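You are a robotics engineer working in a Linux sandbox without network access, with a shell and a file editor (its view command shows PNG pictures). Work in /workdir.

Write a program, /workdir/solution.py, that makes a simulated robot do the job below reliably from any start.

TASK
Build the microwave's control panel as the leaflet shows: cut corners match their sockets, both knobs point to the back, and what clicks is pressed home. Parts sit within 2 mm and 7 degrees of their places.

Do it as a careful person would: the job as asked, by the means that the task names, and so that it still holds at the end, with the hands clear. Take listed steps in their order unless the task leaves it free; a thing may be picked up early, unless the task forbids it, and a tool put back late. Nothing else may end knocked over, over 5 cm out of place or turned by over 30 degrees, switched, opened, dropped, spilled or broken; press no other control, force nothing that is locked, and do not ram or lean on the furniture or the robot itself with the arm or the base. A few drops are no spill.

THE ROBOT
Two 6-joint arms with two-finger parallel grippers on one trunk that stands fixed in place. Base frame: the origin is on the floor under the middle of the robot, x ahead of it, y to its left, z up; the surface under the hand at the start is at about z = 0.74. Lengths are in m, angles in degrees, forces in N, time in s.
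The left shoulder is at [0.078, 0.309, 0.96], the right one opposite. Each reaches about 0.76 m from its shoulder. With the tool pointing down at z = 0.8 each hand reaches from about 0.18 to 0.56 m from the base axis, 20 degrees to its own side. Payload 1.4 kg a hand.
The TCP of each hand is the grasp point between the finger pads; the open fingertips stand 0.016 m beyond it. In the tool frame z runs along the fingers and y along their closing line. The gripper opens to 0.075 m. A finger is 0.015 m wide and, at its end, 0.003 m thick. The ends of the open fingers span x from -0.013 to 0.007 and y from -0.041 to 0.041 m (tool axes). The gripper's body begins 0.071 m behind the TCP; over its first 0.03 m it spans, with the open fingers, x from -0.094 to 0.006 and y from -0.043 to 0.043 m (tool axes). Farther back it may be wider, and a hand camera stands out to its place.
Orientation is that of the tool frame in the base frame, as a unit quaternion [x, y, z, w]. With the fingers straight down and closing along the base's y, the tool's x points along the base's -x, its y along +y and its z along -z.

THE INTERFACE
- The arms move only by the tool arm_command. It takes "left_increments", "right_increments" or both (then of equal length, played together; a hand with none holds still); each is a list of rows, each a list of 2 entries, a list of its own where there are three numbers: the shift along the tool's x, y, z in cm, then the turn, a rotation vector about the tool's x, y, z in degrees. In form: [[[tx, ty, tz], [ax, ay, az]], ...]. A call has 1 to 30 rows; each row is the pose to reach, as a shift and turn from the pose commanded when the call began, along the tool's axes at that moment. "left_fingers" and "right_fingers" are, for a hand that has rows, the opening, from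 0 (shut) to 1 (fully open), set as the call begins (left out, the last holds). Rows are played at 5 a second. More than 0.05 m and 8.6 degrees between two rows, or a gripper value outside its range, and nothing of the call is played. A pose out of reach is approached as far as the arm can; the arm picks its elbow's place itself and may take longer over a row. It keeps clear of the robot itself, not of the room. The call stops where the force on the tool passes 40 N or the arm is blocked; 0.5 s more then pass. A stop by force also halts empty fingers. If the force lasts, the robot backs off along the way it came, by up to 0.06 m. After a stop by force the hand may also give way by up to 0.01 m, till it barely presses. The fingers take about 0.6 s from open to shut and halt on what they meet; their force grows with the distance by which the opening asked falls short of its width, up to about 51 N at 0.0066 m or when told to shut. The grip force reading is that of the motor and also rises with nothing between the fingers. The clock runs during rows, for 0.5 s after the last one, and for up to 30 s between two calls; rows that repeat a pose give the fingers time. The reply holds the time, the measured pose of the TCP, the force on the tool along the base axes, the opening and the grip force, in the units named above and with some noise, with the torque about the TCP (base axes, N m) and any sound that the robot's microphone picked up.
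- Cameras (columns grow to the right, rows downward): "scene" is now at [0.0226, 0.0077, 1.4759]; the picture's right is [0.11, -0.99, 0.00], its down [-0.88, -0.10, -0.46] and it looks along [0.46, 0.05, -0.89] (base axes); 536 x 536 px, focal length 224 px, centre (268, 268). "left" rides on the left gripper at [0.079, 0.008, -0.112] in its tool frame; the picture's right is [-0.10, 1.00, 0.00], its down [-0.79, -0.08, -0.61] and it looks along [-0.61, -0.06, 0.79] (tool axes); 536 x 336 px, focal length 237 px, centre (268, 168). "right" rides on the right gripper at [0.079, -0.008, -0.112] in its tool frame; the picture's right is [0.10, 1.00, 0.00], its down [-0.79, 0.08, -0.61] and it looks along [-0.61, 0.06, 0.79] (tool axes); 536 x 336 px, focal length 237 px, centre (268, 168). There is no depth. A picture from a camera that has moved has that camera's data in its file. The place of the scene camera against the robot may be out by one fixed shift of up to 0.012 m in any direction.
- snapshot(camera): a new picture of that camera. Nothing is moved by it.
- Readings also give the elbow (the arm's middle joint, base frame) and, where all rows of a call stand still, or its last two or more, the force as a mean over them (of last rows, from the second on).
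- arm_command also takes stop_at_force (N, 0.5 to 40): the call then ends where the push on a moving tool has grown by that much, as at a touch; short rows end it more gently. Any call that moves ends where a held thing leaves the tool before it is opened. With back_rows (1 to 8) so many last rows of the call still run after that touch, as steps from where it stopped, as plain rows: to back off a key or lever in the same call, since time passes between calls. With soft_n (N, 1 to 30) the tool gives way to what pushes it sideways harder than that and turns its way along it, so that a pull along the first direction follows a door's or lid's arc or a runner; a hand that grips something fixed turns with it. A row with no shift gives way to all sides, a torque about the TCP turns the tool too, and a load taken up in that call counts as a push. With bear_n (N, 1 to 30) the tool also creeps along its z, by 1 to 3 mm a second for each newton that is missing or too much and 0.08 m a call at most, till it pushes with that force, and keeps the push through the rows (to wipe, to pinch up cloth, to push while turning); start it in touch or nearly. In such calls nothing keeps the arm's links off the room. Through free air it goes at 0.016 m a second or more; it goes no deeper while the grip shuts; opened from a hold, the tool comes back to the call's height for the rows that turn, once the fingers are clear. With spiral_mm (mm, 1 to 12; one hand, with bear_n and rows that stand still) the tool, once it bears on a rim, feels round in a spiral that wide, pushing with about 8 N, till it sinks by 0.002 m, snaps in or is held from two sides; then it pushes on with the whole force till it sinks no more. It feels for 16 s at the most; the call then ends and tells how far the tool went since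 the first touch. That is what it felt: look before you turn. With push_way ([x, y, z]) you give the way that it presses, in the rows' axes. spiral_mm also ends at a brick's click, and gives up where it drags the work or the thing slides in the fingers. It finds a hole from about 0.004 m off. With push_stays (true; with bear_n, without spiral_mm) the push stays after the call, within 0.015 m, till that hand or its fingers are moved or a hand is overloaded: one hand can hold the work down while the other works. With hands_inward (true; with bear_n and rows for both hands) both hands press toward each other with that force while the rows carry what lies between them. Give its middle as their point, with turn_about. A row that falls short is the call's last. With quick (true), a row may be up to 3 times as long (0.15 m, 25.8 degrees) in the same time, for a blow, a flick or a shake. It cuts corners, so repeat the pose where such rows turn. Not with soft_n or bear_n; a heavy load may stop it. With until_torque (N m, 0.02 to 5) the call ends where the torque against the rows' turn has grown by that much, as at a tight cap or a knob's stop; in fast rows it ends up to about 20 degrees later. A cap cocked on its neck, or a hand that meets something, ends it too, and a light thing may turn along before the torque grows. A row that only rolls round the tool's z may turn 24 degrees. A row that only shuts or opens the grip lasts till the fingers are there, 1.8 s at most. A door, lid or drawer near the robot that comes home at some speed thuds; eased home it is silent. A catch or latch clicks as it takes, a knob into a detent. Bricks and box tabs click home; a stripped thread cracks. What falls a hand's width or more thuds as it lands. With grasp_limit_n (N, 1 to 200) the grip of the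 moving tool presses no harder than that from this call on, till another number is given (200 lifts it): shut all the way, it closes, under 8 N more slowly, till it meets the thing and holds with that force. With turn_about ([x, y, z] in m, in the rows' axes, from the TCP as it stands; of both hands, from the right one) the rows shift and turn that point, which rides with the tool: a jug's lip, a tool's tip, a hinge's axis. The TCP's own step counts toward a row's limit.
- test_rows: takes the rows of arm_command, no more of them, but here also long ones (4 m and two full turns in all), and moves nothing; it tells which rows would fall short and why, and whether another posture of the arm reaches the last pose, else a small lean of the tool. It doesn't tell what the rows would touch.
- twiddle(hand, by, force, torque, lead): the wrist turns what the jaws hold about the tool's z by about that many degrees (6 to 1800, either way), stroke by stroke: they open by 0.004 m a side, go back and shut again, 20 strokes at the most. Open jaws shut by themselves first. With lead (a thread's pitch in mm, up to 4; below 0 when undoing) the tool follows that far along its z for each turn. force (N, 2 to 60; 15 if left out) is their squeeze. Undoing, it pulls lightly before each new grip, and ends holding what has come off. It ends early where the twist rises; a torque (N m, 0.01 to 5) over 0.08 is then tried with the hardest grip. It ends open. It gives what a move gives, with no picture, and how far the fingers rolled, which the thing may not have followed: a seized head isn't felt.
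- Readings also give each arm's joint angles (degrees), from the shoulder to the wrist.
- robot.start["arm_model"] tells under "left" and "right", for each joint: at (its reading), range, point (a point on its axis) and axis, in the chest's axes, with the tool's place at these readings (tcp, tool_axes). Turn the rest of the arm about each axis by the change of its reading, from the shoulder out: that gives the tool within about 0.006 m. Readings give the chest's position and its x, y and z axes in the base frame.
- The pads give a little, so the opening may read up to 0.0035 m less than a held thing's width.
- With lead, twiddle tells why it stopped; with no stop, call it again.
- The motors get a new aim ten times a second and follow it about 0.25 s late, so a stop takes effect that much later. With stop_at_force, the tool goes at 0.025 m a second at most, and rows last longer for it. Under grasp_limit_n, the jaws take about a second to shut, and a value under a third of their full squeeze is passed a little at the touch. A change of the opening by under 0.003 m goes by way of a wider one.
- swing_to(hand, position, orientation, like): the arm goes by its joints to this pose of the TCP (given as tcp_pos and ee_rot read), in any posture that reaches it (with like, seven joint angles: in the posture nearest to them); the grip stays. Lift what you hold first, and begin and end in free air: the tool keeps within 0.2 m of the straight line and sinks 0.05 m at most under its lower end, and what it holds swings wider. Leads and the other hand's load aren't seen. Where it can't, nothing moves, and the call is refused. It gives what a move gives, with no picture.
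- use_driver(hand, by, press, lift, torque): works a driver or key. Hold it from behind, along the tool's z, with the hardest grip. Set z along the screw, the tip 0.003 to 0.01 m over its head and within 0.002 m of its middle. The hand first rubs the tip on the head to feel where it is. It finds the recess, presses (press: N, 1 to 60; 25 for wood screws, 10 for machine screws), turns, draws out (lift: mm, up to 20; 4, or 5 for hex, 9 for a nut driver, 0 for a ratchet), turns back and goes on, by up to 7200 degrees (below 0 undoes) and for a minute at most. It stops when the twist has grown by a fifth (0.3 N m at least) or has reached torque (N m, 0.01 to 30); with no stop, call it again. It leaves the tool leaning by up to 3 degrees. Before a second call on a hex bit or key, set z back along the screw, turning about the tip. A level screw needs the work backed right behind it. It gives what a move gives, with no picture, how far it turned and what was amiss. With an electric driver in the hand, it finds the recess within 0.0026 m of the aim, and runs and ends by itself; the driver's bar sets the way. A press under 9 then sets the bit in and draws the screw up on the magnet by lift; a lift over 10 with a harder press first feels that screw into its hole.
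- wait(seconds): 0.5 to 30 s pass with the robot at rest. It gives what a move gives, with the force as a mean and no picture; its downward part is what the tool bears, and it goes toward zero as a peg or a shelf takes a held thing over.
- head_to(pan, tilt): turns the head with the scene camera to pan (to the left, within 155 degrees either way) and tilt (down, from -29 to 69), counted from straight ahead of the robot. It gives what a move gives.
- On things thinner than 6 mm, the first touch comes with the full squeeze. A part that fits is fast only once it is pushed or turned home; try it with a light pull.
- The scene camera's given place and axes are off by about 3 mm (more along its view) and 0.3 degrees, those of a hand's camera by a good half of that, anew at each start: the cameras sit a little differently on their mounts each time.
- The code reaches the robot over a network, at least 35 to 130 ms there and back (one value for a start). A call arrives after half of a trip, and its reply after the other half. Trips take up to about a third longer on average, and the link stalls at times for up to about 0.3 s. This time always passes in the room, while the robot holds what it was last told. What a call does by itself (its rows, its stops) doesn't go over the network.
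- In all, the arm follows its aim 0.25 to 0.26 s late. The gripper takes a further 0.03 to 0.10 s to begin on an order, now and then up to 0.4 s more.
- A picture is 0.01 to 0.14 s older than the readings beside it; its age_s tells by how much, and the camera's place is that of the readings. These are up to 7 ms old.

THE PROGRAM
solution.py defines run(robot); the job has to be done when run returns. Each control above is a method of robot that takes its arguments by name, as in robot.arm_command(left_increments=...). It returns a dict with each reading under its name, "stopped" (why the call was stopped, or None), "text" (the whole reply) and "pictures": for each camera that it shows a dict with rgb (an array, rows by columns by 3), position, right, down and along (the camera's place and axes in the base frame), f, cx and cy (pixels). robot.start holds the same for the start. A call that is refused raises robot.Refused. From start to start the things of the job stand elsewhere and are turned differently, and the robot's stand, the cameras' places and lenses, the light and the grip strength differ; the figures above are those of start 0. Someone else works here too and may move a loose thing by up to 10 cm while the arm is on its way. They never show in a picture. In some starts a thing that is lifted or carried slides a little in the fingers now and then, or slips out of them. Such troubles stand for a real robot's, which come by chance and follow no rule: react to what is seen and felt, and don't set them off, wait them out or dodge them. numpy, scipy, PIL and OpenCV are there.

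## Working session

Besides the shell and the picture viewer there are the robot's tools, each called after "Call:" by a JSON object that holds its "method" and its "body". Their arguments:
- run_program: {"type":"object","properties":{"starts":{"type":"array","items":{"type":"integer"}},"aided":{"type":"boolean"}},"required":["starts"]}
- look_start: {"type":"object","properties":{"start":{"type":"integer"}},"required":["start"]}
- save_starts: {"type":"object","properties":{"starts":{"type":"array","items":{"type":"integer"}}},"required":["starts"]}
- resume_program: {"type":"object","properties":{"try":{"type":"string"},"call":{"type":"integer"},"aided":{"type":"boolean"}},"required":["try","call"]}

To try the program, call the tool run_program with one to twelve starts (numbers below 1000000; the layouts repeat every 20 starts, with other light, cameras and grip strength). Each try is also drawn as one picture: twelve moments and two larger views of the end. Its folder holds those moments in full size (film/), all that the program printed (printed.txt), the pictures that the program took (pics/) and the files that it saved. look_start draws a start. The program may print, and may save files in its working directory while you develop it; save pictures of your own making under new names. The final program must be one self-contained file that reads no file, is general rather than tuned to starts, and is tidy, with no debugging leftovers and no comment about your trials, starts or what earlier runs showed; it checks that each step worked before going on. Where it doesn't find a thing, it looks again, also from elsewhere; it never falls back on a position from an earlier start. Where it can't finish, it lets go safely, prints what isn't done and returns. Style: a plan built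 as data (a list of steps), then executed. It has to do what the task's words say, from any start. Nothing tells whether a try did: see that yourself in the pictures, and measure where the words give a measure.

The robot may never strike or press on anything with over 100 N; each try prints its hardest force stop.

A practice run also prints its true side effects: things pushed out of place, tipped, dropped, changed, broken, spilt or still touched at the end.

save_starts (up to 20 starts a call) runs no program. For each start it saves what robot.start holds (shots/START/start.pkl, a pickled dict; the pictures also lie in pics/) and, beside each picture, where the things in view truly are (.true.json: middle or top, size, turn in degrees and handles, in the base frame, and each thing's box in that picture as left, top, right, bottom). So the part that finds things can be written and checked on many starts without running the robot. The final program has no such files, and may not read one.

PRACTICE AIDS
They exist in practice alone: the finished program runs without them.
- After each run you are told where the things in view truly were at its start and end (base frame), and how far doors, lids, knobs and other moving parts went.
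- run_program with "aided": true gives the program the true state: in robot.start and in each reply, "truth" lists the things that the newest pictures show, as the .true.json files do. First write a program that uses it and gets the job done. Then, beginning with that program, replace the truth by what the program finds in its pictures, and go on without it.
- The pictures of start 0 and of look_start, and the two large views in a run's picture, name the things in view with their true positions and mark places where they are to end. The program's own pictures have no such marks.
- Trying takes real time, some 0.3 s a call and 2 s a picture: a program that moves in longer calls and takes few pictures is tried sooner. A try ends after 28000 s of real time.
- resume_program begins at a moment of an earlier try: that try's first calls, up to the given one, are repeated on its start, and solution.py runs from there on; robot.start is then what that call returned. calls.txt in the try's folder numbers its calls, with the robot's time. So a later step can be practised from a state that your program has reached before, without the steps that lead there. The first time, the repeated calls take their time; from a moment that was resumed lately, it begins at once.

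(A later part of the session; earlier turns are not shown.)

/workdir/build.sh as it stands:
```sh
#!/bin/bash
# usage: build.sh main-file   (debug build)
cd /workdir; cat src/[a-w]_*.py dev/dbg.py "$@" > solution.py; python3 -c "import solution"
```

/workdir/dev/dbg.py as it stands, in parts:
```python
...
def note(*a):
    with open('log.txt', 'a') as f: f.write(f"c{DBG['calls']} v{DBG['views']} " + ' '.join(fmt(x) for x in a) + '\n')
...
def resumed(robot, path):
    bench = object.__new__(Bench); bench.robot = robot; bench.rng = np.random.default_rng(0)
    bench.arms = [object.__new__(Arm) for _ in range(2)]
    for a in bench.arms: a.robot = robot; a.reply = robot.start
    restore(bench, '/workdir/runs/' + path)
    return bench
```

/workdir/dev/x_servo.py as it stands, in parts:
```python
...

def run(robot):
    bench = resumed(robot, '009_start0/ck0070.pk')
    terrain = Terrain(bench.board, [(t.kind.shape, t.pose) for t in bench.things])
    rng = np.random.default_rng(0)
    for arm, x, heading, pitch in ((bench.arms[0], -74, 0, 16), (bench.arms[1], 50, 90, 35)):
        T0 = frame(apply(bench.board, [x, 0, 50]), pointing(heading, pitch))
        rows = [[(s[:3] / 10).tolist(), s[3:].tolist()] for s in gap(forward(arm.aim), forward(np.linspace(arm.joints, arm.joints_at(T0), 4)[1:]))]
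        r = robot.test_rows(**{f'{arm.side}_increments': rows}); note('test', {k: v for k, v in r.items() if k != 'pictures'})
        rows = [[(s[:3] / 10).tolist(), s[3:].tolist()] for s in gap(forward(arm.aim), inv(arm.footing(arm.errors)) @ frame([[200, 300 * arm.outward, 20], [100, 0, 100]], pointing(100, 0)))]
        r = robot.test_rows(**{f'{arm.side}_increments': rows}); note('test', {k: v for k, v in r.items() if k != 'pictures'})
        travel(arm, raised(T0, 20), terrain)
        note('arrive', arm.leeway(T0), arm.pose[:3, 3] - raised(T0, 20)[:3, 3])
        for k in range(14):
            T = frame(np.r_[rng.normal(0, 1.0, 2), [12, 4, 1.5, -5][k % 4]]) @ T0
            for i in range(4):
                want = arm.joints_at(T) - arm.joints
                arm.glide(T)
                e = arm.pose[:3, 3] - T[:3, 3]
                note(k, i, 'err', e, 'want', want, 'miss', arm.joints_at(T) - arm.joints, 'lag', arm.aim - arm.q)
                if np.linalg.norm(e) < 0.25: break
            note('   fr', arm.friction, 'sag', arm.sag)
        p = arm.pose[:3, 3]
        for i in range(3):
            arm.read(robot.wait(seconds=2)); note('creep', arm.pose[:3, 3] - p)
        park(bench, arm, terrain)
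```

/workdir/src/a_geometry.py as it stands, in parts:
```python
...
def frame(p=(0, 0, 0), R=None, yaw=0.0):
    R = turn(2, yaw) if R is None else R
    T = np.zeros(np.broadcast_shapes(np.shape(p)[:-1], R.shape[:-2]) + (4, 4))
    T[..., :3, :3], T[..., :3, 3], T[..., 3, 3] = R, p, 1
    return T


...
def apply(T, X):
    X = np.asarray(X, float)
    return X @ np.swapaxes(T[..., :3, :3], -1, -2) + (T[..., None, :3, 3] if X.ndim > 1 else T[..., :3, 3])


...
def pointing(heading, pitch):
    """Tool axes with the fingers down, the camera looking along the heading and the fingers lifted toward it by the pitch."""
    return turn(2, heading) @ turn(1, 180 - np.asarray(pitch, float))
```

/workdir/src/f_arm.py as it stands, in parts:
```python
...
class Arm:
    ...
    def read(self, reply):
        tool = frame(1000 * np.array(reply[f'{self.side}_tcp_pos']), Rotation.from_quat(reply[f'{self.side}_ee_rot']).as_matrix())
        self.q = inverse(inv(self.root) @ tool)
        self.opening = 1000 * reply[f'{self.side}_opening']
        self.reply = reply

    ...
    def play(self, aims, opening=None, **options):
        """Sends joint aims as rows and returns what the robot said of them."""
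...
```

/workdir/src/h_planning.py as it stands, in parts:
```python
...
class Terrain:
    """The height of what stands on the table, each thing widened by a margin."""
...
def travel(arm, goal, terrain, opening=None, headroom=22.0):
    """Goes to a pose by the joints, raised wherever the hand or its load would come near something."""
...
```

```bash
cd /workdir; cut -c1-900 runs/011_start0/log.txt | head -110
```

```text
c70 v31 test {'stopped': None, 'text': 'every row is in reach', 'every row is in reach': '', 'truth': [{'name': 'power selector', 'centre': [0.571, 0.163, 0.758], 'size': [0.03, 0.034, 0.035], 'yaw': -176.0, 'tilt': 0, 'foot_top_z': [0.74, 0.775]}, {'name': 'clockwork timer', 'centre': [0.347, 0.347, 0.758], 'size': [0.042, 0.042, 0.035], 'yaw': -66.0, 'tilt': 0, 'foot_top_z': [0.74, 0.775]}, {'name': 'stop keycap', 'centre': [0.683, 0.011, 0.751], 'size': [0.017, 0.025, 0.022], 'yaw': 75.0, 'tilt': 0, 'foot_top_z': [0.74, 0.762]}, {'name': 'door plunger', 'centre': [0.375, -0.255, 0.756], 'size': [0.024, 0.034, 0.031], 'yaw': -137.0, 'tilt': 0, 'foot_top_z': [0.74, 0.771]}, {'name': 'display module', 'centre': [0.496, 0.216, 0.749], 'size': [0.05, 0.028, 0.018], 'yaw': -107.0, 'tilt': 0, 'foot_top_z': [0.74, 0.758]}, {'name': 'relay', 'centre': [0.37, 0.099, 0.748], 'size': [0.016, 0.02
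c70 v31 test {'stopped': None, 'text': "left hand would fall short: row 1, 2 (row 1: the arm would meet the robot's body; short by 0.079 m and 17.0 degrees; no clear posture reaches the last pose from here)", 'left hand would fall short': "row 1, 2 (row 1: the arm would meet the robot's body; short by 0.079 m and 17.0 degrees; no clear posture reaches the last pose from here)", 'truth': [{'name': 'power selector', 'centre': [0.571, 0.163, 0.758], 'size': [0.03, 0.034, 0.035], 'yaw': -176.0, 'tilt': 0, 'foot_top_z': [0.74, 0.775]}, {'name': 'clockwork timer', 'centre': [0.347, 0.347, 0.758], 'size': [0.042, 0.042, 0.035], 'yaw': -66.0, 'tilt': 0, 'foot_top_z': [0.74, 0.775]}, {'name': 'stop keycap', 'centre': [0.683, 0.011, 0.751], 'size': [0.017, 0.025, 0.022], 'yaw': 75.0, 'tilt': 0, 'foot_top_z': [0.74, 0.762]}, {'name': 'door plunger', 'centre': [0.375, -0.255, 0.756], 'size': [0.024,
c71 v31 arrive 26.97 [3.34 1.06 1.12]
c72 v31 0 0 err [-3.04 0.73 -0.09] want [-0.16 0.42 1.23 -1.09 0.42 -0.05] miss [0.04 0.44 -0.83 -0.02 -0.18 0.03] lag [-0.13 1.14 -0.49 0.12 0.32 -0.33]
c73 v31 0 1 err [-2.01 0.91 -3.30] want [0.04 0.44 -0.83 -0.02 -0.18 0.03] miss [-0.06 -0.17 -0.38 0.02 -0.24 0.05] lag [0.15 0.97 -1.17 0.15 -0.25 -0.31]
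c74 v31 0 2 err [0.51 -1.58 0.78] want [-0.06 -0.17 -0.38 0.02 -0.24 0.05] miss [0.06 -0.18 0.51 -0.21 -0.16 0.22] lag [-0.10 -0.21 -0.66 -0.04 -0.40 -0.14]
c75 v31 0 3 err [-2.46 2.11 -4.04] want [0.06 -0.18 0.51 -0.21 -0.16 0.22] miss [-0.00 -0.10 -0.68 0.08 0.23 0.10] lag [0.16 -0.30 -0.40 0.19 -0.18 -0.01]
c75 v31    fr [0.24 0.59 0.32 0.45 0.30 0.20] sag [0.04 0.27 -0.53 0.68 0.08 -0.22]
c76 v31 1 0 err [-1.05 -0.39 2.25] want [0.05 0.40 0.20 -1.31 0.24 0.14] miss [0.07 0.13 0.29 -0.60 -0.01 0.29] lag [0.21 0.96 0.08 -0.34 0.32 0.25]
c77 v31 1 1 err [-1.13 -0.20 -1.00] want [0.07 0.13 0.29 -0.60 -0.01 0.29] miss [0.09 -0.05 -0.12 -0.06 0.09 0.30] lag [0.29 0.92 -0.05 -0.40 0.43 0.54]
c78 v31 1 2 err [0.63 -0.18 -0.37] want [0.09 -0.05 -0.12 -0.06 0.09 0.30] miss [-0.04 -0.29 0.47 -0.19 -0.13 -0.28] lag [0.25 -0.61 -0.23 -0.59 0.20 0.26]
c79 v31 1 3 err [1.78 0.95 -2.60] want [-0.04 -0.29 0.47 -0.19 -0.13 -0.28] miss [-0.14 -0.12 -0.40 0.80 0.11 -0.12] lag [-0.12 -0.73 -0.18 0.15 -0.21 -0.19]
c79 v31    fr [0.30 0.75 0.32 0.45 0.25 0.25] sag [0.08 0.01 -0.33 0.42 0.01 0.03]
c80 v31 2 0 err [0.99 -0.14 -0.67] want [-0.18 -0.36 0.64 0.01 0.10 -0.16] miss [-0.04 -0.23 0.27 0.06 -0.03 -0.20] lag [-0.14 -0.95 0.27 0.20 0.19 -0.39]
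c81 v31 2 1 err [-3.78 2.49 -0.61] want [-0.04 -0.23 0.27 0.06 -0.03 -0.20] miss [-0.05 0.18 -0.42 -0.67 -0.08 -0.14] lag [-0.17 -0.77 -0.17 0.17 0.14 -0.53]
c82 v31 2 2 err [-0.15 -0.14 0.97] want [-0.05 0.18 -0.42 -0.67 -0.08 -0.14] miss [-0.03 0.08 0.08 -0.17 -0.12 0.18] lag [-0.20 0.78 -0.73 -0.28 -0.33 -0.35]
c83 v31 2 3 err [0.56 -2.39 0.55] want [-0.03 0.08 0.08 -0.17 -0.12 0.18] miss [0.23 0.12 -0.14 0.47 0.12 0.14] lag [-0.06 0.89 -0.26 0.12 -0.22 0.22]
c83 v31    fr [0.30 0.79 0.32 0.28 0.28 0.30] sag [0.19 0.13 -0.51 0.43 0.03 -0.06]
c84 v31 3 0 err [0.79 -1.81 3.79] want [0.38 0.92 -0.17 -0.32 0.16 0.29] miss [0.07 0.61 -0.35 0.39 -0.15 0.14] lag [0.39 1.51 -1.20 0.50 0.13 0.35]
c85 v31 3 1 err [-1.39 1.03 -2.72] want [0.07 0.61 -0.35 0.39 -0.15 0.14] miss [-0.06 -0.61 0.61 -0.74 -0.09 0.19] lag [0.33 0.88 -0.59 0.32 -0.33 0.54]
c86 v31 3 2 err [-2.82 1.77 -3.61] want [-0.06 -0.61 0.61 -0.74 -0.09 0.19] miss [0.02 -0.21 -0.37 -0.19 0.07 -0.10] lag [-0.07 -0.85 -0.04 0.07 -0.26 0.44]
c87 v31 3 3 err [0.09 0.39 -0.13] want [0.02 -0.21 -0.37 -0.19 0.07 -0.10] miss [-0.02 -0.32 0.61 -0.52 0.02 -0.27] lag [0.32 -1.17 -0.06 -0.40 0.20 0.27]
c87 v31    fr [0.31 0.87 0.32 0.26 0.27 0.30] sag [0.16 -0.32 0.01 -0.18 -0.03 0.17]
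c88 v31 4 0 err [0.88 -0.27 2.42] want [-0.33 -1.42 -1.20 2.44 -0.05 -0.58] miss [-0.03 -0.02 0.59 -0.43 -0.05 -0.12] lag [-0.09 -1.19 0.29 -0.31 -0.31 -0.22]
c89 v31 4 1 err [0.83 -0.76 0.15] want [-0.03 -0.02 0.59 -0.43 -0.05 -0.12] miss [0.03 0.20 -0.37 0.58 -0.03 -0.09] lag [-0.08 -1.00 0.56 -0.25 -0.34 -0.31]
c90 v31 4 2 err [0.85 0.30 -0.67] want [0.03 0.20 -0.37 0.58 -0.03 -0.09] miss [-0.06 0.09 -0.35 0.49 0.03 -0.06] lag [0.28 0.79 -0.31 0.38 -0.28 -0.28]
c91 v31 4 3 err [-2.74 1.55 -2.16] want [-0.06 0.09 -0.35 0.49 0.03 -0.06] miss [0.04 -0.41 0.35 -0.90 0.12 -0.02] lag [-0.06 0.39 0.06 -0.45 -0.20 -0.24]
c91 v31    fr [0.28 0.91 0.46 0.38 0.29 0.35] sag [0.16 -0.50 0.51 -0.56 -0.09 0.00]
c92 v31 5 0 err [-1.61 0.57 -0.26] want [0.17 -0.22 1.83 -2.58 0.15 0.10] miss [0.08 0.46 -0.92 0.39 0.20 0.21] lag [0.36 -0.93 0.06 -0.52 0.36 -0.14]
c93 v31 5 1 err [-1.07 0.75 1.06] want [0.08 0.46 -0.92 0.39 0.20 0.21] miss [-0.01 0.28 -0.27 -0.18 0.07 0.20] lag [0.36 0.76 -0.83 0.02 0.42 0.52]
c94 v31 5 2 err [1.23 -0.73 1.21] want [-0.01 0.28 -0.27 -0.18 0.07 0.20] miss [0.01 -0.12 0.49 -0.16 0.01 -0.04] lag [0.37 0.64 -0.34 -0.71 0.44 0.49]
c95 v31 5 3 err [0.41 -0.71 1.61] want [0.01 -0.12 0.49 -0.16 0.01 -0.04] miss [-0.03 0.05 0.25 -0.14 -0.28 -0.27] lag [0.34 -0.94 1.08 -0.84 0.15 0.25]
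c95 v31    fr [0.32 0.81 0.67 0.37 0.37 0.43] sag [0.20 -0.15 0.39 -0.51 0.11 0.09]
c96 v31 6 0 err [-0.62 1.41 -0.94] want [-0.15 -0.25 1.40 -0.97 -0.31 -0.39] miss [-0.17 0.12 -0.43 0.15 -0.23 -0.07] lag [-0.16 -0.82 0.65 -0.70 -0.44 -0.38]
c97 v31 6 1 err [-0.87 -0.11 -1.74] want [-0.17 0.12 -0.43 0.15 -0.23 -0.07] miss [0.15 -0.12 -0.16 0.10 0.26 -0.08] lag [-0.07 0.64 -0.88 0.09 -0.19 -0.39]
c98 v31 6 2 err [1.47 -1.42 3.70] want [0.15 -0.12 -0.16 0.10 0.26 -0.08] miss [-0.16 -0.13 1.08 -0.73 -0.62 0.15] lag [0.32 -0.97 0.22 -0.58 0.05 -0.17]
c99 v31 6 3 err [0.43 1.22 -2.48] want [-0.16 -0.13 1.08 -0.73 -0.62 0.15] miss [-0.16 0.11 -0.80 0.83 -0.06 -0.02] lag [-0.18 -0.86 0.42 -0.45 -0.36 0.45]
c99 v31    fr [0.38 0.82 0.50 0.18 0.24 0.45] sag [0.06 -0.06 0.11 -0.54 -0.16 0.03]
c100 v31 7 0 err [0.99 0.06 2.32] want [-0.15 0.88 -0.77 0.03 -0.06 -0.02] miss [-0.06 0.30 -0.06 0.07 0.03 0.08] lag [-0.23 1.03 -0.46 -0.41 -0.33 0.54]
c101 v31 7 1 err [0.50 -1.22 -0.60] want [-0.06 0.30 -0.06 0.07 0.03 0.08] miss [0.08 -0.07 -0.02 0.30 -0.02 0.09] lag [-0.17 0.96 -0.48 -0.05 -0.38 0.56]
c102 v31 7 2 err [0.59 -0.41 0.66] want [0.08 -0.07 -0.02 0.30 -0.02 0.09] miss [0.02 -0.00 0.14 0.01 0.02 -0.14] lag [0.33 -0.88 -0.32 -0.04 -0.34 0.33]
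c103 v31 7 3 err [-1.14 0.98 -0.55] want [0.02 -0.00 0.14 0.01 0.02 -0.14] miss [0.00 0.23 -0.56 0.15 0.16 0.25] lag [0.33 -0.64 0.01 0.08 -0.21 -0.15]
c103 v31    fr [0.39 0.94 0.32 0.30 0.24 0.35] sag [0.10 0.04 -0.28 -0.35 -0.13 0.18]
c104 v31 8 0 err [2.21 -0.40 0.24] want [0.09 -0.55 -2.99 3.34 0.18 0.34] miss [-0.08 0.03 -0.04 0.53 0.00 -0.02] lag [0.26 -0.85 -0.66 0.45 0.09 0.49]
c105 v31 8 1 err [-0.93 -0.24 0.27] want [-0.08 0.03 -0.04 0.53 0.00 -0.02] miss [0.10 0.03 0.02 -0.19 0.07 -0.10] lag [-0.15 1.01 -0.64 0.26 0.15 0.40]
c106 v31 8 2 err [-0.48 -0.28 -1.66] want [0.10 0.03 0.02 -0.19 0.07 -0.10] miss [0.11 -0.36 0.33 -0.22 0.14 -0.15] lag [0.38 0.65 -0.33 -0.49 0.22 0.35]
c107 v31 8 3 err [0.91 -0.44 -1.18] want [0.11 -0.36 0.33 -0.22 0.14 -0.15] miss [0.04 -0.29 0.27 0.11 0.11 -0.19] lag [0.42 -1.50 0.30 -0.38 0.32 -0.33]
c107 v31    fr [0.39 1.06 0.43 0.39 0.24 0.42] sag [0.19 -0.45 -0.14 -0.03 0.12 0.06]
c108 v31 9 0 err [0.23 0.37 -0.59] want [0.22 0.15 1.28 -1.35 0.15 -0.01] miss [-0.06 0.17 -0.48 0.46 -0.04 -0.04] lag [0.36 0.76 -0.21 0.04 0.28 -0.36]
c109 v31 9 1 err [-0.59 -0.11 0.48] want [-0.06 0.17 -0.48 0.46 -0.04 -0.04] miss [-0.01 0.15 -0.16 -0.04 -0.08 0.34] lag [-0.15 0.91 -1.23 0.75 0.24 -0.01]
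c110 v31 9 2 err [0.54 -0.65 1.40] want [-0.01 0.15 -0.16 -0.04 -0.08 0.34] miss [0.03 -0.19 0.68 -0.47 -0.05 -0.19] lag [-0.13 0.72 -0.55 0.32 -0.18 0.26]
c111 v31 9 3 err [-0.74 0.10 1.61] want [0.03 -0.19 0.68 -0.47 -0.05 -0.19] miss [0.06 0.22 -0.05 -0.26 0.14 0.18] lag [0.42 -1.28 0.34 -0.19 -0.06 -0.19]
c111 v31    fr [0.42 1.04 0.47 0.47 0.26 0.27] sag [0.16 -0.26 -0.15 0.26 0.19 0.05]
c112 v31 10 0 err [-0.27 1.61 0.34] want [0.06 0.15 0.67 -0.90 0.14 0.18] miss [-0.26 0.16 -0.21 -0.09 -0.35 0.01] lag [0.19 0.92 0.13 -0.28 0.08 0.30]
c113 v31 10 1 err [-0.96 -2.96 -0.76] want [-0.26 0.16 -0.21 -0.09 -0.35 0.01] miss [0.37 -0.44 0.67 -0.38 0.13 0.10] lag [-0.07 0.49 -0.17 -0.65 -0.06 0.39]
c114 v31 10 2 err [0.21 -2.55 0.94] want [0.37 -0.44 0.67 -0.38 0.13 0.10] miss [0.27 -0.09 0.38 -0.04 0.11 -0.02] lag [0.51 -1.78 0.72 -0.70 0.30 0.27]
c115 v31 10 3 err [3.36 -0.43 6.61] want [0.27 -0.09 0.38 -0.04 0.11 -0.02] miss [-0.12 0.98 -0.46 0.70 0.04 -0.12] lag [0.39 -0.80 0.25 -0.03 0.34 0.17]
c115 v31    fr [0.38 1.14 0.47 0.47 0.22 0.27] sag [0.17 -0.06 -0.23 0.34 0.16 0.06]
c116 v31 11 0 err [-1.87 -0.66 -3.66] want [-0.26 1.38 0.28 -0.42 0.01 -0.25] miss [0.15 -0.08 -0.67 0.57 -0.09 -0.19] lag [-0.03 0.98 -0.44 0.40 0.25 -0.37]
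c117 v31 11 1 err [-2.13 0.97 3.00] want [0.15 -0.08 -0.67 0.57 -0.09 -0.19] miss [-0.05 -0.15 1.04 -1.68 -0.20 0.03] lag [0.37 -1.34 -0.28 -0.27 -0.23 -0.34]
c118 v31 11 2 err [-2.69 0.34 2.78] want [-0.05 -0.15 1.04 -1.68 -0.20 0.03] miss [0.10 -0.11 0.91 -1.60 -0.01 0.07] lag [0.02 -1.45 0.77 -1.25 -0.24 -0.30]
c119 v31 11 3 err [0.54 -0.04 4.28] want [0.10 -0.11 0.91 -1.60 -0.01 0.07] miss [-0.04 0.67 -0.32 0.07 -0.04 0.06] lag [0.35 -0.78 0.14 -0.19 -0.27 -0.31]
c119 v31    fr [0.24 1.17 0.56 0.23 0.30 0.35] sag [0.27 0.30 -0.43 0.02 0.02 -0.03]
c120 v31 12 0 err [0.34 0.64 -5.09] want [0.03 0.26 -3.46 3.60 -0.02 0.13] miss [-0.11 -0.18 -0.83 1.04 -0.07 0.10] lag [0.25 1.27 -1.84 1.25 -0.32 0.39]
c121 v31 12 1 err [2.27 -0.62 4.12] want [-0.11 -0.18 -0.83 1.04 -0.07 0.10] miss [-0.06 -0.14 1.18 -0.71 0.02 -0.00] lag [-0.07 -1.02 -0.43 0.12 -0.22 0.29]
c122 v31 12 2 err [1.70 -0.59 2.20] want [-0.06 -0.14 1.18 -0.71 0.02 -0.00] miss [0.01 0.15 0.17 0.14 0.14 -0.08] lag [-0.06 -0.87 0.31 -0.06 -0.11 0.22]
c123 v31 12 3 err [-0.57 0.28 -1.84] want [0.01 0.15 0.17 0.14 0.14 -0.08] miss [0.00 -0.00 -0.41 0.33 -0.04 -0.14] lag [-0.07 1.39 -0.12 0.58 0.27 0.16]
c123 v31    fr [0.27 1.15 0.63 0.31 0.29 0.39] sag [0.14 0.26 -0.74 0.30 0.02 0.04]
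c124 v31 13 0 err [-1.36 1.27 -5.96] want [-0.19 0.08 1.27 -1.40 -0.09 -0.33] miss [-0.06 -0.70 0.03 -0.03 -0.02 0.14] lag [-0.10 0.69 -0.09 -0.04 -0.25 -0.19]
c125 v31 13 1 err [0.04 0.27 3.06] want [-0.06 -0.70 0.03 -0.03 -0.02 0.14] miss [-0.05 0.44 -0.15 -0.12 -0.04 0.06] lag [-0.13 -1.03 -0.25 -0.11 -0.27 0.48]
c126 v31 13 2 err [1.72 -0.79 3.59] want [-0.05 0.44 -0.15 -0.12 -0.04 0.06] miss [-0.01 0.44 -0.08 0.26 0.05 0.07] lag [-0.13 1.32 -1.58 0.19 -0.19 0.49]
c127 v31 13 3 err [1.42 -0.55 1.75] want [-0.01 0.44 -0.08 0.26 0.05 0.07] miss [0.02 0.04 0.29 -0.01 0.14 -0.01] lag [-0.11 1.37 -1.28 0.82 -0.11 0.41]
c127 v31    fr [0.27 1.16 0.66 0.32 0.30 0.36] sag [0.02 0.23 -0.61 0.53 0.01 0.16]
c127 v31 creep [-0.07 0.06 -0.32]
c127 v31 creep [-0.32 -0.14 -0.42]
c127 v31 creep [-0.27 0.16 -0.42]
c128 v31 test {'stopped': None, 'text': 'every row is in reach', 'every row is in reach': '', 'truth': [{'name': 'power selector', 'centre': [0.571, 0.163, 0.758], 'size': [0.03, 0.034, 0.035], 'yaw': -176.0, 'tilt': 0, 'foot_top_z': [0.74, 0.775]}, {'name': 'clockwork timer', 'centre': [0.347, 0.347, 0.758], 'size': [0.042, 0.042, 0.035], 'yaw': -66.0, 'tilt': 0, 'foot_top_z': [0.74, 0.775]}, {'name': 'stop keycap', 'centre': [0.683, 0.011, 0.751], 'size': [0.017, 0.025, 0.022], 'yaw': 75.0, 'tilt': 0, 'foot_top_z': [0.74, 0.762]}, {'name': 'door plunger', 'centre': [0.375, -0.255, 0.756], 'size': [0.024, 0.034, 0.031], 'yaw': -137.0, 'tilt': 0, 'foot_top_z': [0.74, 0.771]}, {'name': 'display module', 'centre': [0.496, 0.216, 0.749], 'size': [0.05, 0.028, 0.018], 'yaw': -107.0, 'tilt': 0, 'foot_top_z': [0.74, 0.758]}, {'name': 'relay', 'centre': [0.37, 0.099, 0.748], 'size': [0.016, 0.0
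c128 v31 test {'stopped': None, 'text': "right hand would fall short: row 1, 2 (row 1: the arm would meet the robot's body; short by 0.073 m and 32.0 degrees; no clear posture reaches the last pose from here)", 'right hand would fall short': "row 1, 2 (row 1: the arm would meet the robot's body; short by 0.073 m and 32.0 degrees; no clear posture reaches the last pose from here)", 'truth': [{'name': 'power selector', 'centre': [0.571, 0.163, 0.758], 'size': [0.03, 0.034, 0.035], 'yaw': -176.0, 'tilt': 0, 'foot_top_z': [0.74, 0.775]}, {'name': 'clockwork timer', 'centre': [0.347, 0.347, 0.758], 'size': [0.042, 0.042, 0.035], 'yaw': -66.0, 'tilt': 0, 'foot_top_z': [0.74, 0.775]}, {'name': 'stop keycap', 'centre': [0.683, 0.011, 0.751], 'size': [0.017, 0.025, 0.022], 'yaw': 75.0, 'tilt': 0, 'foot_top_z': [0.74, 0.762]}, {'name': 'door plunger', 'centre': [0.375, -0.255, 0.756], 'size': [0.0
c129 v31 arrive 44.31 [2.91 -0.76 0.36]
c130 v31 0 0 err [-2.38 -1.08 -3.09] want [0.12 0.20 1.70 -1.66 -0.42 -0.37] miss [-0.02 -0.09 -0.46 0.04 -0.14 0.00] lag [0.14 0.59 0.18 -0.05 -0.71 -0.48]
c131 v31 0 1 err [0.12 -0.20 0.56] want [-0.02 -0.09 -0.46 0.04 -0.14 0.00] miss [0.05 -0.09 0.30 -0.37 0.09 0.10] lag [-0.27 -0.80 -0.69 0.49 -0.62 -0.38]
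c132 v31 0 2 err [-0.06 0.21 0.64] want [0.05 -0.09 0.30 -0.37 0.09 0.10] miss [0.02 -0.09 0.31 -0.41 0.17 0.34] lag [0.16 -0.88 0.55 -0.54 0.00 -0.15]
c133 v31 0 3 err [0.09 1.49 0.18] want [0.02 -0.09 0.31 -0.41 0.17 0.34] miss [-0.09 0.10 -0.22 0.40 0.21 0.15] lag [0.09 -0.79 0.33 -0.14 0.15 0.07]
c133 v31    fr [0.34 0.70 0.56 0.47 0.33 0.28] sag [-0.16 -0.10 -0.26 0.33 -0.12 -0.20]
c134 v31 1 0 err [0.48 -0.33 1.93] want [-0.12 0.61 0.76 -1.09 0.21 0.13] miss [0.04 0.27 -0.05 -0.06 -0.02 0.17] lag [-0.32 0.85 0.28 -0.20 0.14 0.22]
c135 v31 1 1 err [0.89 0.76 0.51] want [0.04 0.27 -0.05 -0.06 -0.02 0.17] miss [-0.03 0.07 -0.07 0.39 0.03 -0.29] lag [0.08 0.92 -0.98 0.20 0.18 -0.04]
c136 v31 1 2 err [-0.28 -0.50 0.04] want [-0.03 0.07 -0.07 0.39 0.03 -0.29] miss [0.05 -0.17 0.37 -0.57 0.05 0.28] lag [-0.27 0.74 -0.60 0.56 0.20 -0.29]
c137 v31 1 3 err [-2.25 -1.14 -1.84] want [0.05 -0.17 0.37 -0.57 0.05 0.28] miss [0.09 -0.05 -0.31 -0.22 0.20 0.33] lag [0.15 -0.89 0.33 -0.15 0.32 0.32]
c137 v31    fr [0.32 0.82 0.47 0.33 0.33 0.30] sag [-0.07 -0.08 -0.17 0.18 0.06 0.05]
c138 v31 2 0 err [-0.11 -0.42 0.35] want [0.14 0.40 -0.54 -0.48 0.21 0.40] miss [0.06 -0.01 0.12 -0.29 0.08 0.38] lag [0.19 0.72 -0.55 -0.44 0.39 0.70]
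c139 v31 2 1 err [-0.10 -0.51 -1.63] want [0.06 -0.01 0.12 -0.29 0.08 0.38] miss [0.03 -0.12 -0.16 0.25 -0.10 -0.21] lag [0.21 0.62 0.19 -0.19 0.30 0.48]
c140 v31 2 2 err [-1.08 0.20 -0.42] want [0.03 -0.12 -0.16 0.25 -0.10 -0.21] miss [-0.14 -0.07 0.12 -0.30 -0.26 -0.24] lag [0.11 -0.96 -0.45 0.18 -0.48 -0.29]
c141 v31 2 3 err [0.85 0.14 1.50] want [-0.14 -0.07 0.12 -0.30 -0.26 -0.24] miss [0.03 0.26 -0.19 0.28 0.05 0.10] lag [-0.29 -0.70 0.02 0.03 -0.43 -0.20]
c141 v31    fr [0.31 0.84 0.32 0.18 0.44 0.40] sag [-0.11 0.14 -0.23 0.13 -0.07 0.17]
c142 v31 3 0 err [-0.25 -0.04 0.45] want [-0.00 0.91 0.18 -0.73 0.04 0.06] miss [-0.00 0.15 -0.18 0.09 0.01 -0.00] lag [-0.29 1.12 -0.11 0.04 -0.46 -0.26]
c143 v31 3 1 err [-1.61 -0.73 -2.18] want [-0.00 0.15 -0.18 0.09 0.01 -0.00] miss [0.03 -0.21 -0.09 -0.16 0.03 -0.08] lag [-0.26 0.91 -0.85 0.24 -0.44 -0.33]
c144 v31 3 2 err [2.03 1.91 2.18] want [0.03 -0.21 -0.09 -0.16 0.03 -0.08] miss [-0.04 0.04 0.30 0.24 0.26 -0.19] lag [0.09 -0.83 -0.55 0.19 -0.22 -0.44]
c145 v31 3 3 err [-0.60 -0.46 -1.22] want [-0.04 0.04 0.30 0.24 0.26 -0.19] miss [0.03 -0.25 0.21 -0.33 0.03 0.09] lag [-0.26 0.67 0.43 0.12 0.33 -0.12]
c145 v31    fr [0.28 0.79 0.44 0.18 0.45 0.40] sag [-0.11 -0.10 -0.04 0.07 -0.05 0.26]
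c146 v31 4 0 err [-0.13 -1.08 -0.60] want [0.00 -1.94 -0.79 2.38 0.03 0.05] miss [0.11 -0.34 0.55 -0.68 -0.01 0.01] lag [-0.17 -1.22 0.09 -0.44 0.29 -0.16]
c147 v31 4 1 err [2.11 1.05 2.88] want [0.11 -0.34 0.55 -0.68 -0.01 0.01] miss [-0.06 0.39 -0.12 0.52 -0.10 -0.02] lag [0.06 -0.83 0.53 -0.19 0.21 -0.19]
c148 v31 4 2 err [1.60 0.57 2.34] want [-0.06 0.39 -0.12 0.52 -0.10 -0.02] miss [0.07 0.20 0.08 0.15 0.24 0.20] lag [-0.21 0.92 -0.02 0.12 -0.19 0.01]
c149 v31 4 3 err [-1.85 0.24 -1.67] want [0.07 0.20 0.08 0.15 0.24 0.20] miss [-0.07 0.02 -0.43 0.27 0.03 -0.55] lag [0.03 0.94 0.19 0.39 0.41 0.09]
c149 v31    fr [0.20 0.87 0.32 0.24 0.37 0.18] sag [-0.15 0.08 0.01 0.15 0.12 -0.07]
c150 v31 5 0 err [-1.77 -1.79 -3.15] want [0.06 1.11 -0.50 -0.83 0.06 -0.40] miss [0.13 -0.40 0.08 -0.42 0.02 -0.16] lag [0.10 0.54 -0.25 -0.52 0.42 -0.38]
c151 v31 5 1 err [0.47 -1.20 -1.85] want [0.13 -0.40 0.08 -0.42 0.02 -0.16] miss [0.17 -0.35 0.23 -0.16 0.08 0.26] lag [0.22 -1.52 0.64 -0.68 0.49 -0.12]
c152 v31 5 2 err [0.98 2.06 3.58] want [0.17 -0.35 0.23 -0.16 0.08 0.26] miss [-0.25 0.48 -0.09 0.30 -0.21 -0.20] lag [0.06 -1.04 0.56 -0.38 0.22 0.11]
c153 v31 5 3 err [-1.73 -0.02 0.97] want [-0.25 0.48 -0.09 0.30 -0.21 -0.20] miss [-0.10 0.35 -0.37 -0.08 -0.12 -0.12] lag [-0.26 1.30 -0.70 0.37 -0.49 -0.28]
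c153 v31    fr [0.24 1.15 0.56 0.38 0.42 0.21] sag [-0.15 0.17 -0.11 -0.02 -0.15 -0.10]
c154 v31 6 0 err [-1.26 -1.45 -3.92] want [-0.01 0.11 0.69 -0.95 -0.10 -0.02] miss [0.19 -0.26 -0.47 0.38 0.27 0.06] lag [-0.10 1.04 -0.03 -0.02 -0.23 -0.20]
```

```bash
cd /workdir; python3 - <<'E'
s=open('dev/x_survey.py').read()
head=s[:s.index('def run(robot)')]
open('dev/x_servo.py','w').write(head+'''
def run(robot):
    bench = resumed(robot, '009_start0/ck0070.pk')
    terrain = Terrain(bench.board, [(t.kind.shape, t.pose) for t in bench.things])
    arm = bench.arms[0]
    T0 = frame(apply(bench.board, [-74, 0, 90]), pointing(0, 16))
    travel(arm, T0, terrain)
    note(arm.reply['text'])
    log = []
    def rec(tag):
        log.append((tag, arm.aim.copy(), arm.q.copy(), np.array(arm.reply['left_joint angles']), np.array(arm.reply['left_ft_force']), arm.reply['clock']))
    rec('start')
    for i in range(3):
        arm.read(robot.wait(seconds=1)); rec('wait')
    for j in (0, 1, 2, 3):
        for sgn, n in ((1, 16), (-1, 20)):
            for i in range(n):
                arm.play([arm.aim + sgn * np.eye(6)[j] * (0.06, 0.14, 0.14, 0.1)[j]]); rec(f'j{j}{"+-"[sgn < 0]}')
    for i in range(6):
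        arm.play([arm.aim]); rec('still')
    pickle.dump(log, open('ramp.pk', 'wb'))
''')
E
./build.sh dev/x_servo.py
```

```text
(no output)
```

Call:
{"method": "resume_program", "body": {"try": "009_start0", "call": 70}}

```text
start 0: the program ran to its end; ended at 276 s after 154 calls; force stops 0; side effects: none; picture: runs/012_start0/film.png
truly, at the start (base frame, m): power selector middle [0.571, 0.163, 0.758], turned -176.0 degrees; clockwork timer middle [0.347, 0.347, 0.758], turned -66.0 degrees; stop keycap middle [0.683, 0.011, 0.751], turned 75.0 degrees; start keycap middle [0.553, -0.163, 0.751], turned 163.0 degrees; door plunger middle [0.375, -0.255, 0.756], turned -137.0 degrees; display module middle [0.496, 0.216, 0.749], turned -107.0 degrees; relay middle [0.37, 0.099, 0.748], turned -9.0 degrees; buzzer middle [0.342, 0.18, 0.747], turned -49.0 degrees; line fuse middle [0.502, 0.342, 0.755], turned -62.0 degrees; microswitch middle [0.383, -0.164, 0.748], turned -18.0 degrees; fascia middle [0.618, -0.048, 0.748], turned -90.0 degrees; display bezel middle [0.754, -0.238, 0.746], turned -159.0 degrees; small knob middle [0.278, -0.018, 0.749], turned -98.0 degrees; large knob middle [0.547, -0.353, 0.749], turned -42.0 degrees; grooved block middle [0.502, 0.342, 0.747], turned -62.0 degrees
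truly, at the end (base frame, m): power selector middle [0.571, 0.163, 0.758], turned -176.0 degrees; clockwork timer middle [0.347, 0.347, 0.758], turned -66.0 degrees; start keycap middle [0.553, -0.163, 0.751], turned 163.0 degrees; door plunger middle [0.375, -0.255, 0.756], turned -137.0 degrees; display module middle [0.496, 0.216, 0.749], turned -107.0 degrees; relay middle [0.37, 0.099, 0.748], turned -9.0 degrees; line fuse middle [0.502, 0.342, 0.755], turned -62.0 degrees; microswitch middle [0.49, -0.234, 0.748], turned 51.0 degrees; fascia middle [0.618, -0.048, 0.748], turned -90.0 degrees; display bezel middle [0.754, -0.238, 0.746], turned -159.0 degrees; small knob middle [0.278, -0.018, 0.749], turned -98.0 degrees; large knob middle [0.547, -0.353, 0.749], turned -42.0 degrees; grooved block middle [0.502, 0.342, 0.747], turned -62.0 degrees; leaflet middle [0.829, 0.028, 0.873], turned -86.0 degrees
```

```bash
cd /workdir; cat runs/012_start0/log.txt | cut -c1-300; python3 - <<'E'
import pickle,numpy as np,matplotlib
E
python3 - <<'E'
import pickle,numpy as np,cv2
L=pickle.load(open('/workdir/runs/012_start0/ramp.pk','rb'))
A=np.array([l[1] for l in L]);Q=np.array([l[2] for l in L])
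im=np.full((900,1300,3),255,'u1')
for j in range(6):
    y0=75+150*j
    for D,c in ((A,(200,120,0)),(Q,(0,0,200))):
        p=np.c_[20+np.arange(len(D))*8,y0-(D[:,j]-Q[0,j])*28].astype('i4')
        cv2.polylines(im,[p],False,c,1,cv2.LINE_AA)
        for x in p: cv2.circle(im,tuple(map(int,x)),2,c,-1)
cv2.imwrite('/tmp/z.png',im)
np.set_printoptions(precision=2,suppress=True,linewidth=200)
for l in L[:5]+L[40:78]: print(l[0],l[1]-Q[0],l[2]-Q[0],l[5])
E
```

```text
c71 v31 clock: 153.7
left_tcp_pos: [0.5068, 0.0587, 0.8482]
left_ee_rot: [-0.022, 0.993, 0.001, 0.12]
left_ft_force: [-4.5, 2.9, -1.0]
left_moment: [-0.02, 0.05, -0.06]
left_opening: 0.0752
left_grasp_force: 0.0
left_joint angles: [28.1, 57.4, 0.0, 48.6, 62.0, 96.8, 29.9]
left_elbow: [0.2759, 0.1868, 1.1]
right_tcp_pos: [0.3134, -0.4671, 1.001]
right_ee_rot: [0.308, 0.941, -0.037, 0.138]
right_ft_force: [-0.6, 2.0, -1.1]
right_moment: [0.0, 0.02, 0.02]
right_opening: 0.0751
right_grasp_force: 0.0
right_joint angles: [-33.8, 1.3, 0.0, 97.9, 64.3, 89.8, 2.4]
right_elbow: [0.0817, -0.3117, 1.2219]
left joints allow a turn about the tool's z of: [150.0, -90.0]
chest position: [0.0002, -0.0001, 0.9602]
chest axes: [[1.0, 0.0, 0.0], [0.0, 1.0, 0.0], [0.0, 0.0, 1.0]]
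head pan, tilt: [6.4, 62.7]
start [-0.33  1.26 -1.51  0.23 -0.44 -0.28] [0. 0. 0. 0. 0. 0.] 153.7
wait [-0.33  1.26 -1.51  0.23 -0.44 -0.28] [-0.01  0.02 -0.05  0.04 -0.   -0.01] 155.3
wait [-0.33  1.26 -1.51  0.23 -0.44 -0.28] [-0.02  0.04 -0.09  0.06 -0.   -0.02] 156.8
wait [-0.33  1.26 -1.51  0.23 -0.44 -0.28] [-0.03  0.05 -0.12  0.07 -0.01 -0.03] 158.4
j0+ [-0.27  1.26 -1.51  0.23 -0.44 -0.28] [-0.02  0.09 -0.19  0.1  -0.01 -0.02] 159.2
j1+ [-0.57  1.4  -1.51  0.23 -0.44 -0.28] [-0.5   0.72 -1.36  0.44 -0.36 -0.33] 187.4
j1+ [-0.57  1.54 -1.51  0.23 -0.44 -0.28] [-0.45  1.09 -1.65  0.72 -0.27 -0.2 ] 188.1
j1+ [-0.57  1.68 -1.51  0.23 -0.44 -0.28] [-0.46  1.05 -1.59  0.69 -0.27 -0.21] 188.9
j1+ [-0.57  1.82 -1.51  0.23 -0.44 -0.28] [-0.46  0.97 -1.39  0.41 -0.23 -0.2 ] 189.7
j1+ [-0.57  1.96 -1.51  0.23 -0.44 -0.28] [-0.53  1.12 -1.45  0.48 -0.27 -0.17] 190.5
j1+ [-0.57  2.1  -1.51  0.23 -0.44 -0.28] [-0.5   1.21 -1.37  0.31 -0.28 -0.25] 191.2
j1+ [-0.57  2.24 -1.51  0.23 -0.44 -0.28] [-0.54  1.31 -1.2   0.2  -0.32 -0.18] 192.0
j1+ [-0.57  2.38 -1.51  0.23 -0.44 -0.28] [-0.52  1.14 -0.85 -0.14 -0.27 -0.16] 192.8
j1+ [-0.57  2.52 -1.51  0.23 -0.44 -0.28] [-0.49  1.76 -1.03  0.15 -0.4  -0.28] 193.8
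j1+ [-0.57  2.66 -1.51  0.23 -0.44 -0.28] [-0.51  1.53 -0.6  -0.2  -0.36 -0.29] 194.6
j1+ [-0.57  2.8  -1.51  0.23 -0.44 -0.28] [-0.51  1.53 -0.6  -0.2  -0.36 -0.29] 195.3
j1+ [-0.57  2.94 -1.51  0.23 -0.44 -0.28] [-0.58  1.61 -0.76 -0.12 -0.37 -0.35] 196.1
j1+ [-0.57  3.08 -1.51  0.23 -0.44 -0.28] [-0.58  2.36 -1.15  0.29 -0.31 -0.18] 196.9
j1+ [-0.57  3.22 -1.51  0.23 -0.44 -0.28] [-0.55  2.45 -1.26  0.32 -0.31 -0.26] 197.7
j1+ [-0.57  3.36 -1.51  0.23 -0.44 -0.28] [-0.54  2.43 -1.21  0.28 -0.31 -0.26] 198.4
j1+ [-0.57  3.5  -1.51  0.23 -0.44 -0.28] [-0.6   2.84 -1.54  0.51 -0.4  -0.21] 199.2
j1- [-0.57  3.36 -1.51  0.23 -0.44 -0.28] [-0.6   2.84 -1.54  0.51 -0.4  -0.21] 200.0
j1- [-0.57  3.22 -1.51  0.23 -0.44 -0.28] [-0.6   3.07 -1.73  0.58 -0.35 -0.22] 200.8
j1- [-0.57  3.08 -1.51  0.23 -0.44 -0.28] [-0.56  3.08 -1.75  0.58 -0.34 -0.18] 201.5
j1- [-0.57  2.94 -1.51  0.23 -0.44 -0.28] [-0.57  3.1  -1.79  0.6  -0.34 -0.19] 202.3
j1- [-0.57  2.8  -1.51  0.23 -0.44 -0.28] [-0.57  3.   -1.66  0.56 -0.34 -0.19] 203.1
j1- [-0.57  2.66 -1.51  0.23 -0.44 -0.28] [-0.58  2.85 -1.4   0.36 -0.4  -0.19] 203.9
j1- [-0.57  2.52 -1.51  0.23 -0.44 -0.28] [-0.48  2.91 -1.6   0.34 -0.35 -0.2 ] 204.8
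j1- [-0.57  2.38 -1.51  0.23 -0.44 -0.28] [-0.54  2.95 -1.63  0.33 -0.35 -0.15] 205.6
j1- [-0.57  2.24 -1.51  0.23 -0.44 -0.28] [-0.59  2.87 -1.5   0.29 -0.36 -0.2 ] 206.3
j1- [-0.57  2.1  -1.51  0.23 -0.44 -0.28] [-0.55  2.96 -1.8   0.59 -0.29 -0.16] 207.1
j1- [-0.57  1.96 -1.51  0.23 -0.44 -0.28] [-0.59  2.89 -1.67  0.44 -0.35 -0.19] 207.9
j1- [-0.57  1.82 -1.51  0.23 -0.44 -0.28] [-0.6   2.91 -1.71  0.46 -0.36 -0.2 ] 208.7
j1- [-0.57  1.68 -1.51  0.23 -0.44 -0.28] [-0.61  2.92 -1.77  0.5  -0.36 -0.21] 209.5
j1- [-0.57  1.54 -1.51  0.23 -0.44 -0.28] [-0.64  2.65 -1.32  0.12 -0.47 -0.22] 210.2
j1- [-0.57  1.4  -1.51  0.23 -0.44 -0.28] [-0.61  2.68 -1.36  0.24 -0.41 -0.21] 211.0
j1- [-0.57  1.26 -1.51  0.23 -0.44 -0.28] [-0.59  1.91 -1.35  0.08 -0.43 -0.35] 211.8
j1- [-0.57  1.12 -1.51  0.23 -0.44 -0.28] [-0.55  1.64 -1.06  0.09 -0.26 -0.22] 212.6
j1- [-0.57  0.98 -1.51  0.23 -0.44 -0.28] [-0.54  1.7  -1.22  0.19 -0.25 -0.21] 213.3
j1- [-0.57  0.84 -1.51  0.23 -0.44 -0.28] [-0.53  1.66 -1.13  0.2  -0.36 -0.3 ] 214.1
j1- [-0.57  0.7  -1.51  0.23 -0.44 -0.28] [-0.6   1.78 -1.43  0.43 -0.46 -0.26] 214.9
j2+ [-0.57  0.7  -1.37  0.23 -0.44 -0.28] [-0.63  1.49 -1.1   0.24 -0.43 -0.28] 215.8
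j2+ [-0.57  0.7  -1.23  0.23 -0.44 -0.28] [-0.6   1.57 -1.38  0.44 -0.42 -0.25] 216.6Traceback (most recent call last):
  File "<stdin>", line 1, in <module>
ModuleNotFoundError: No module named 'matplotlib'
```

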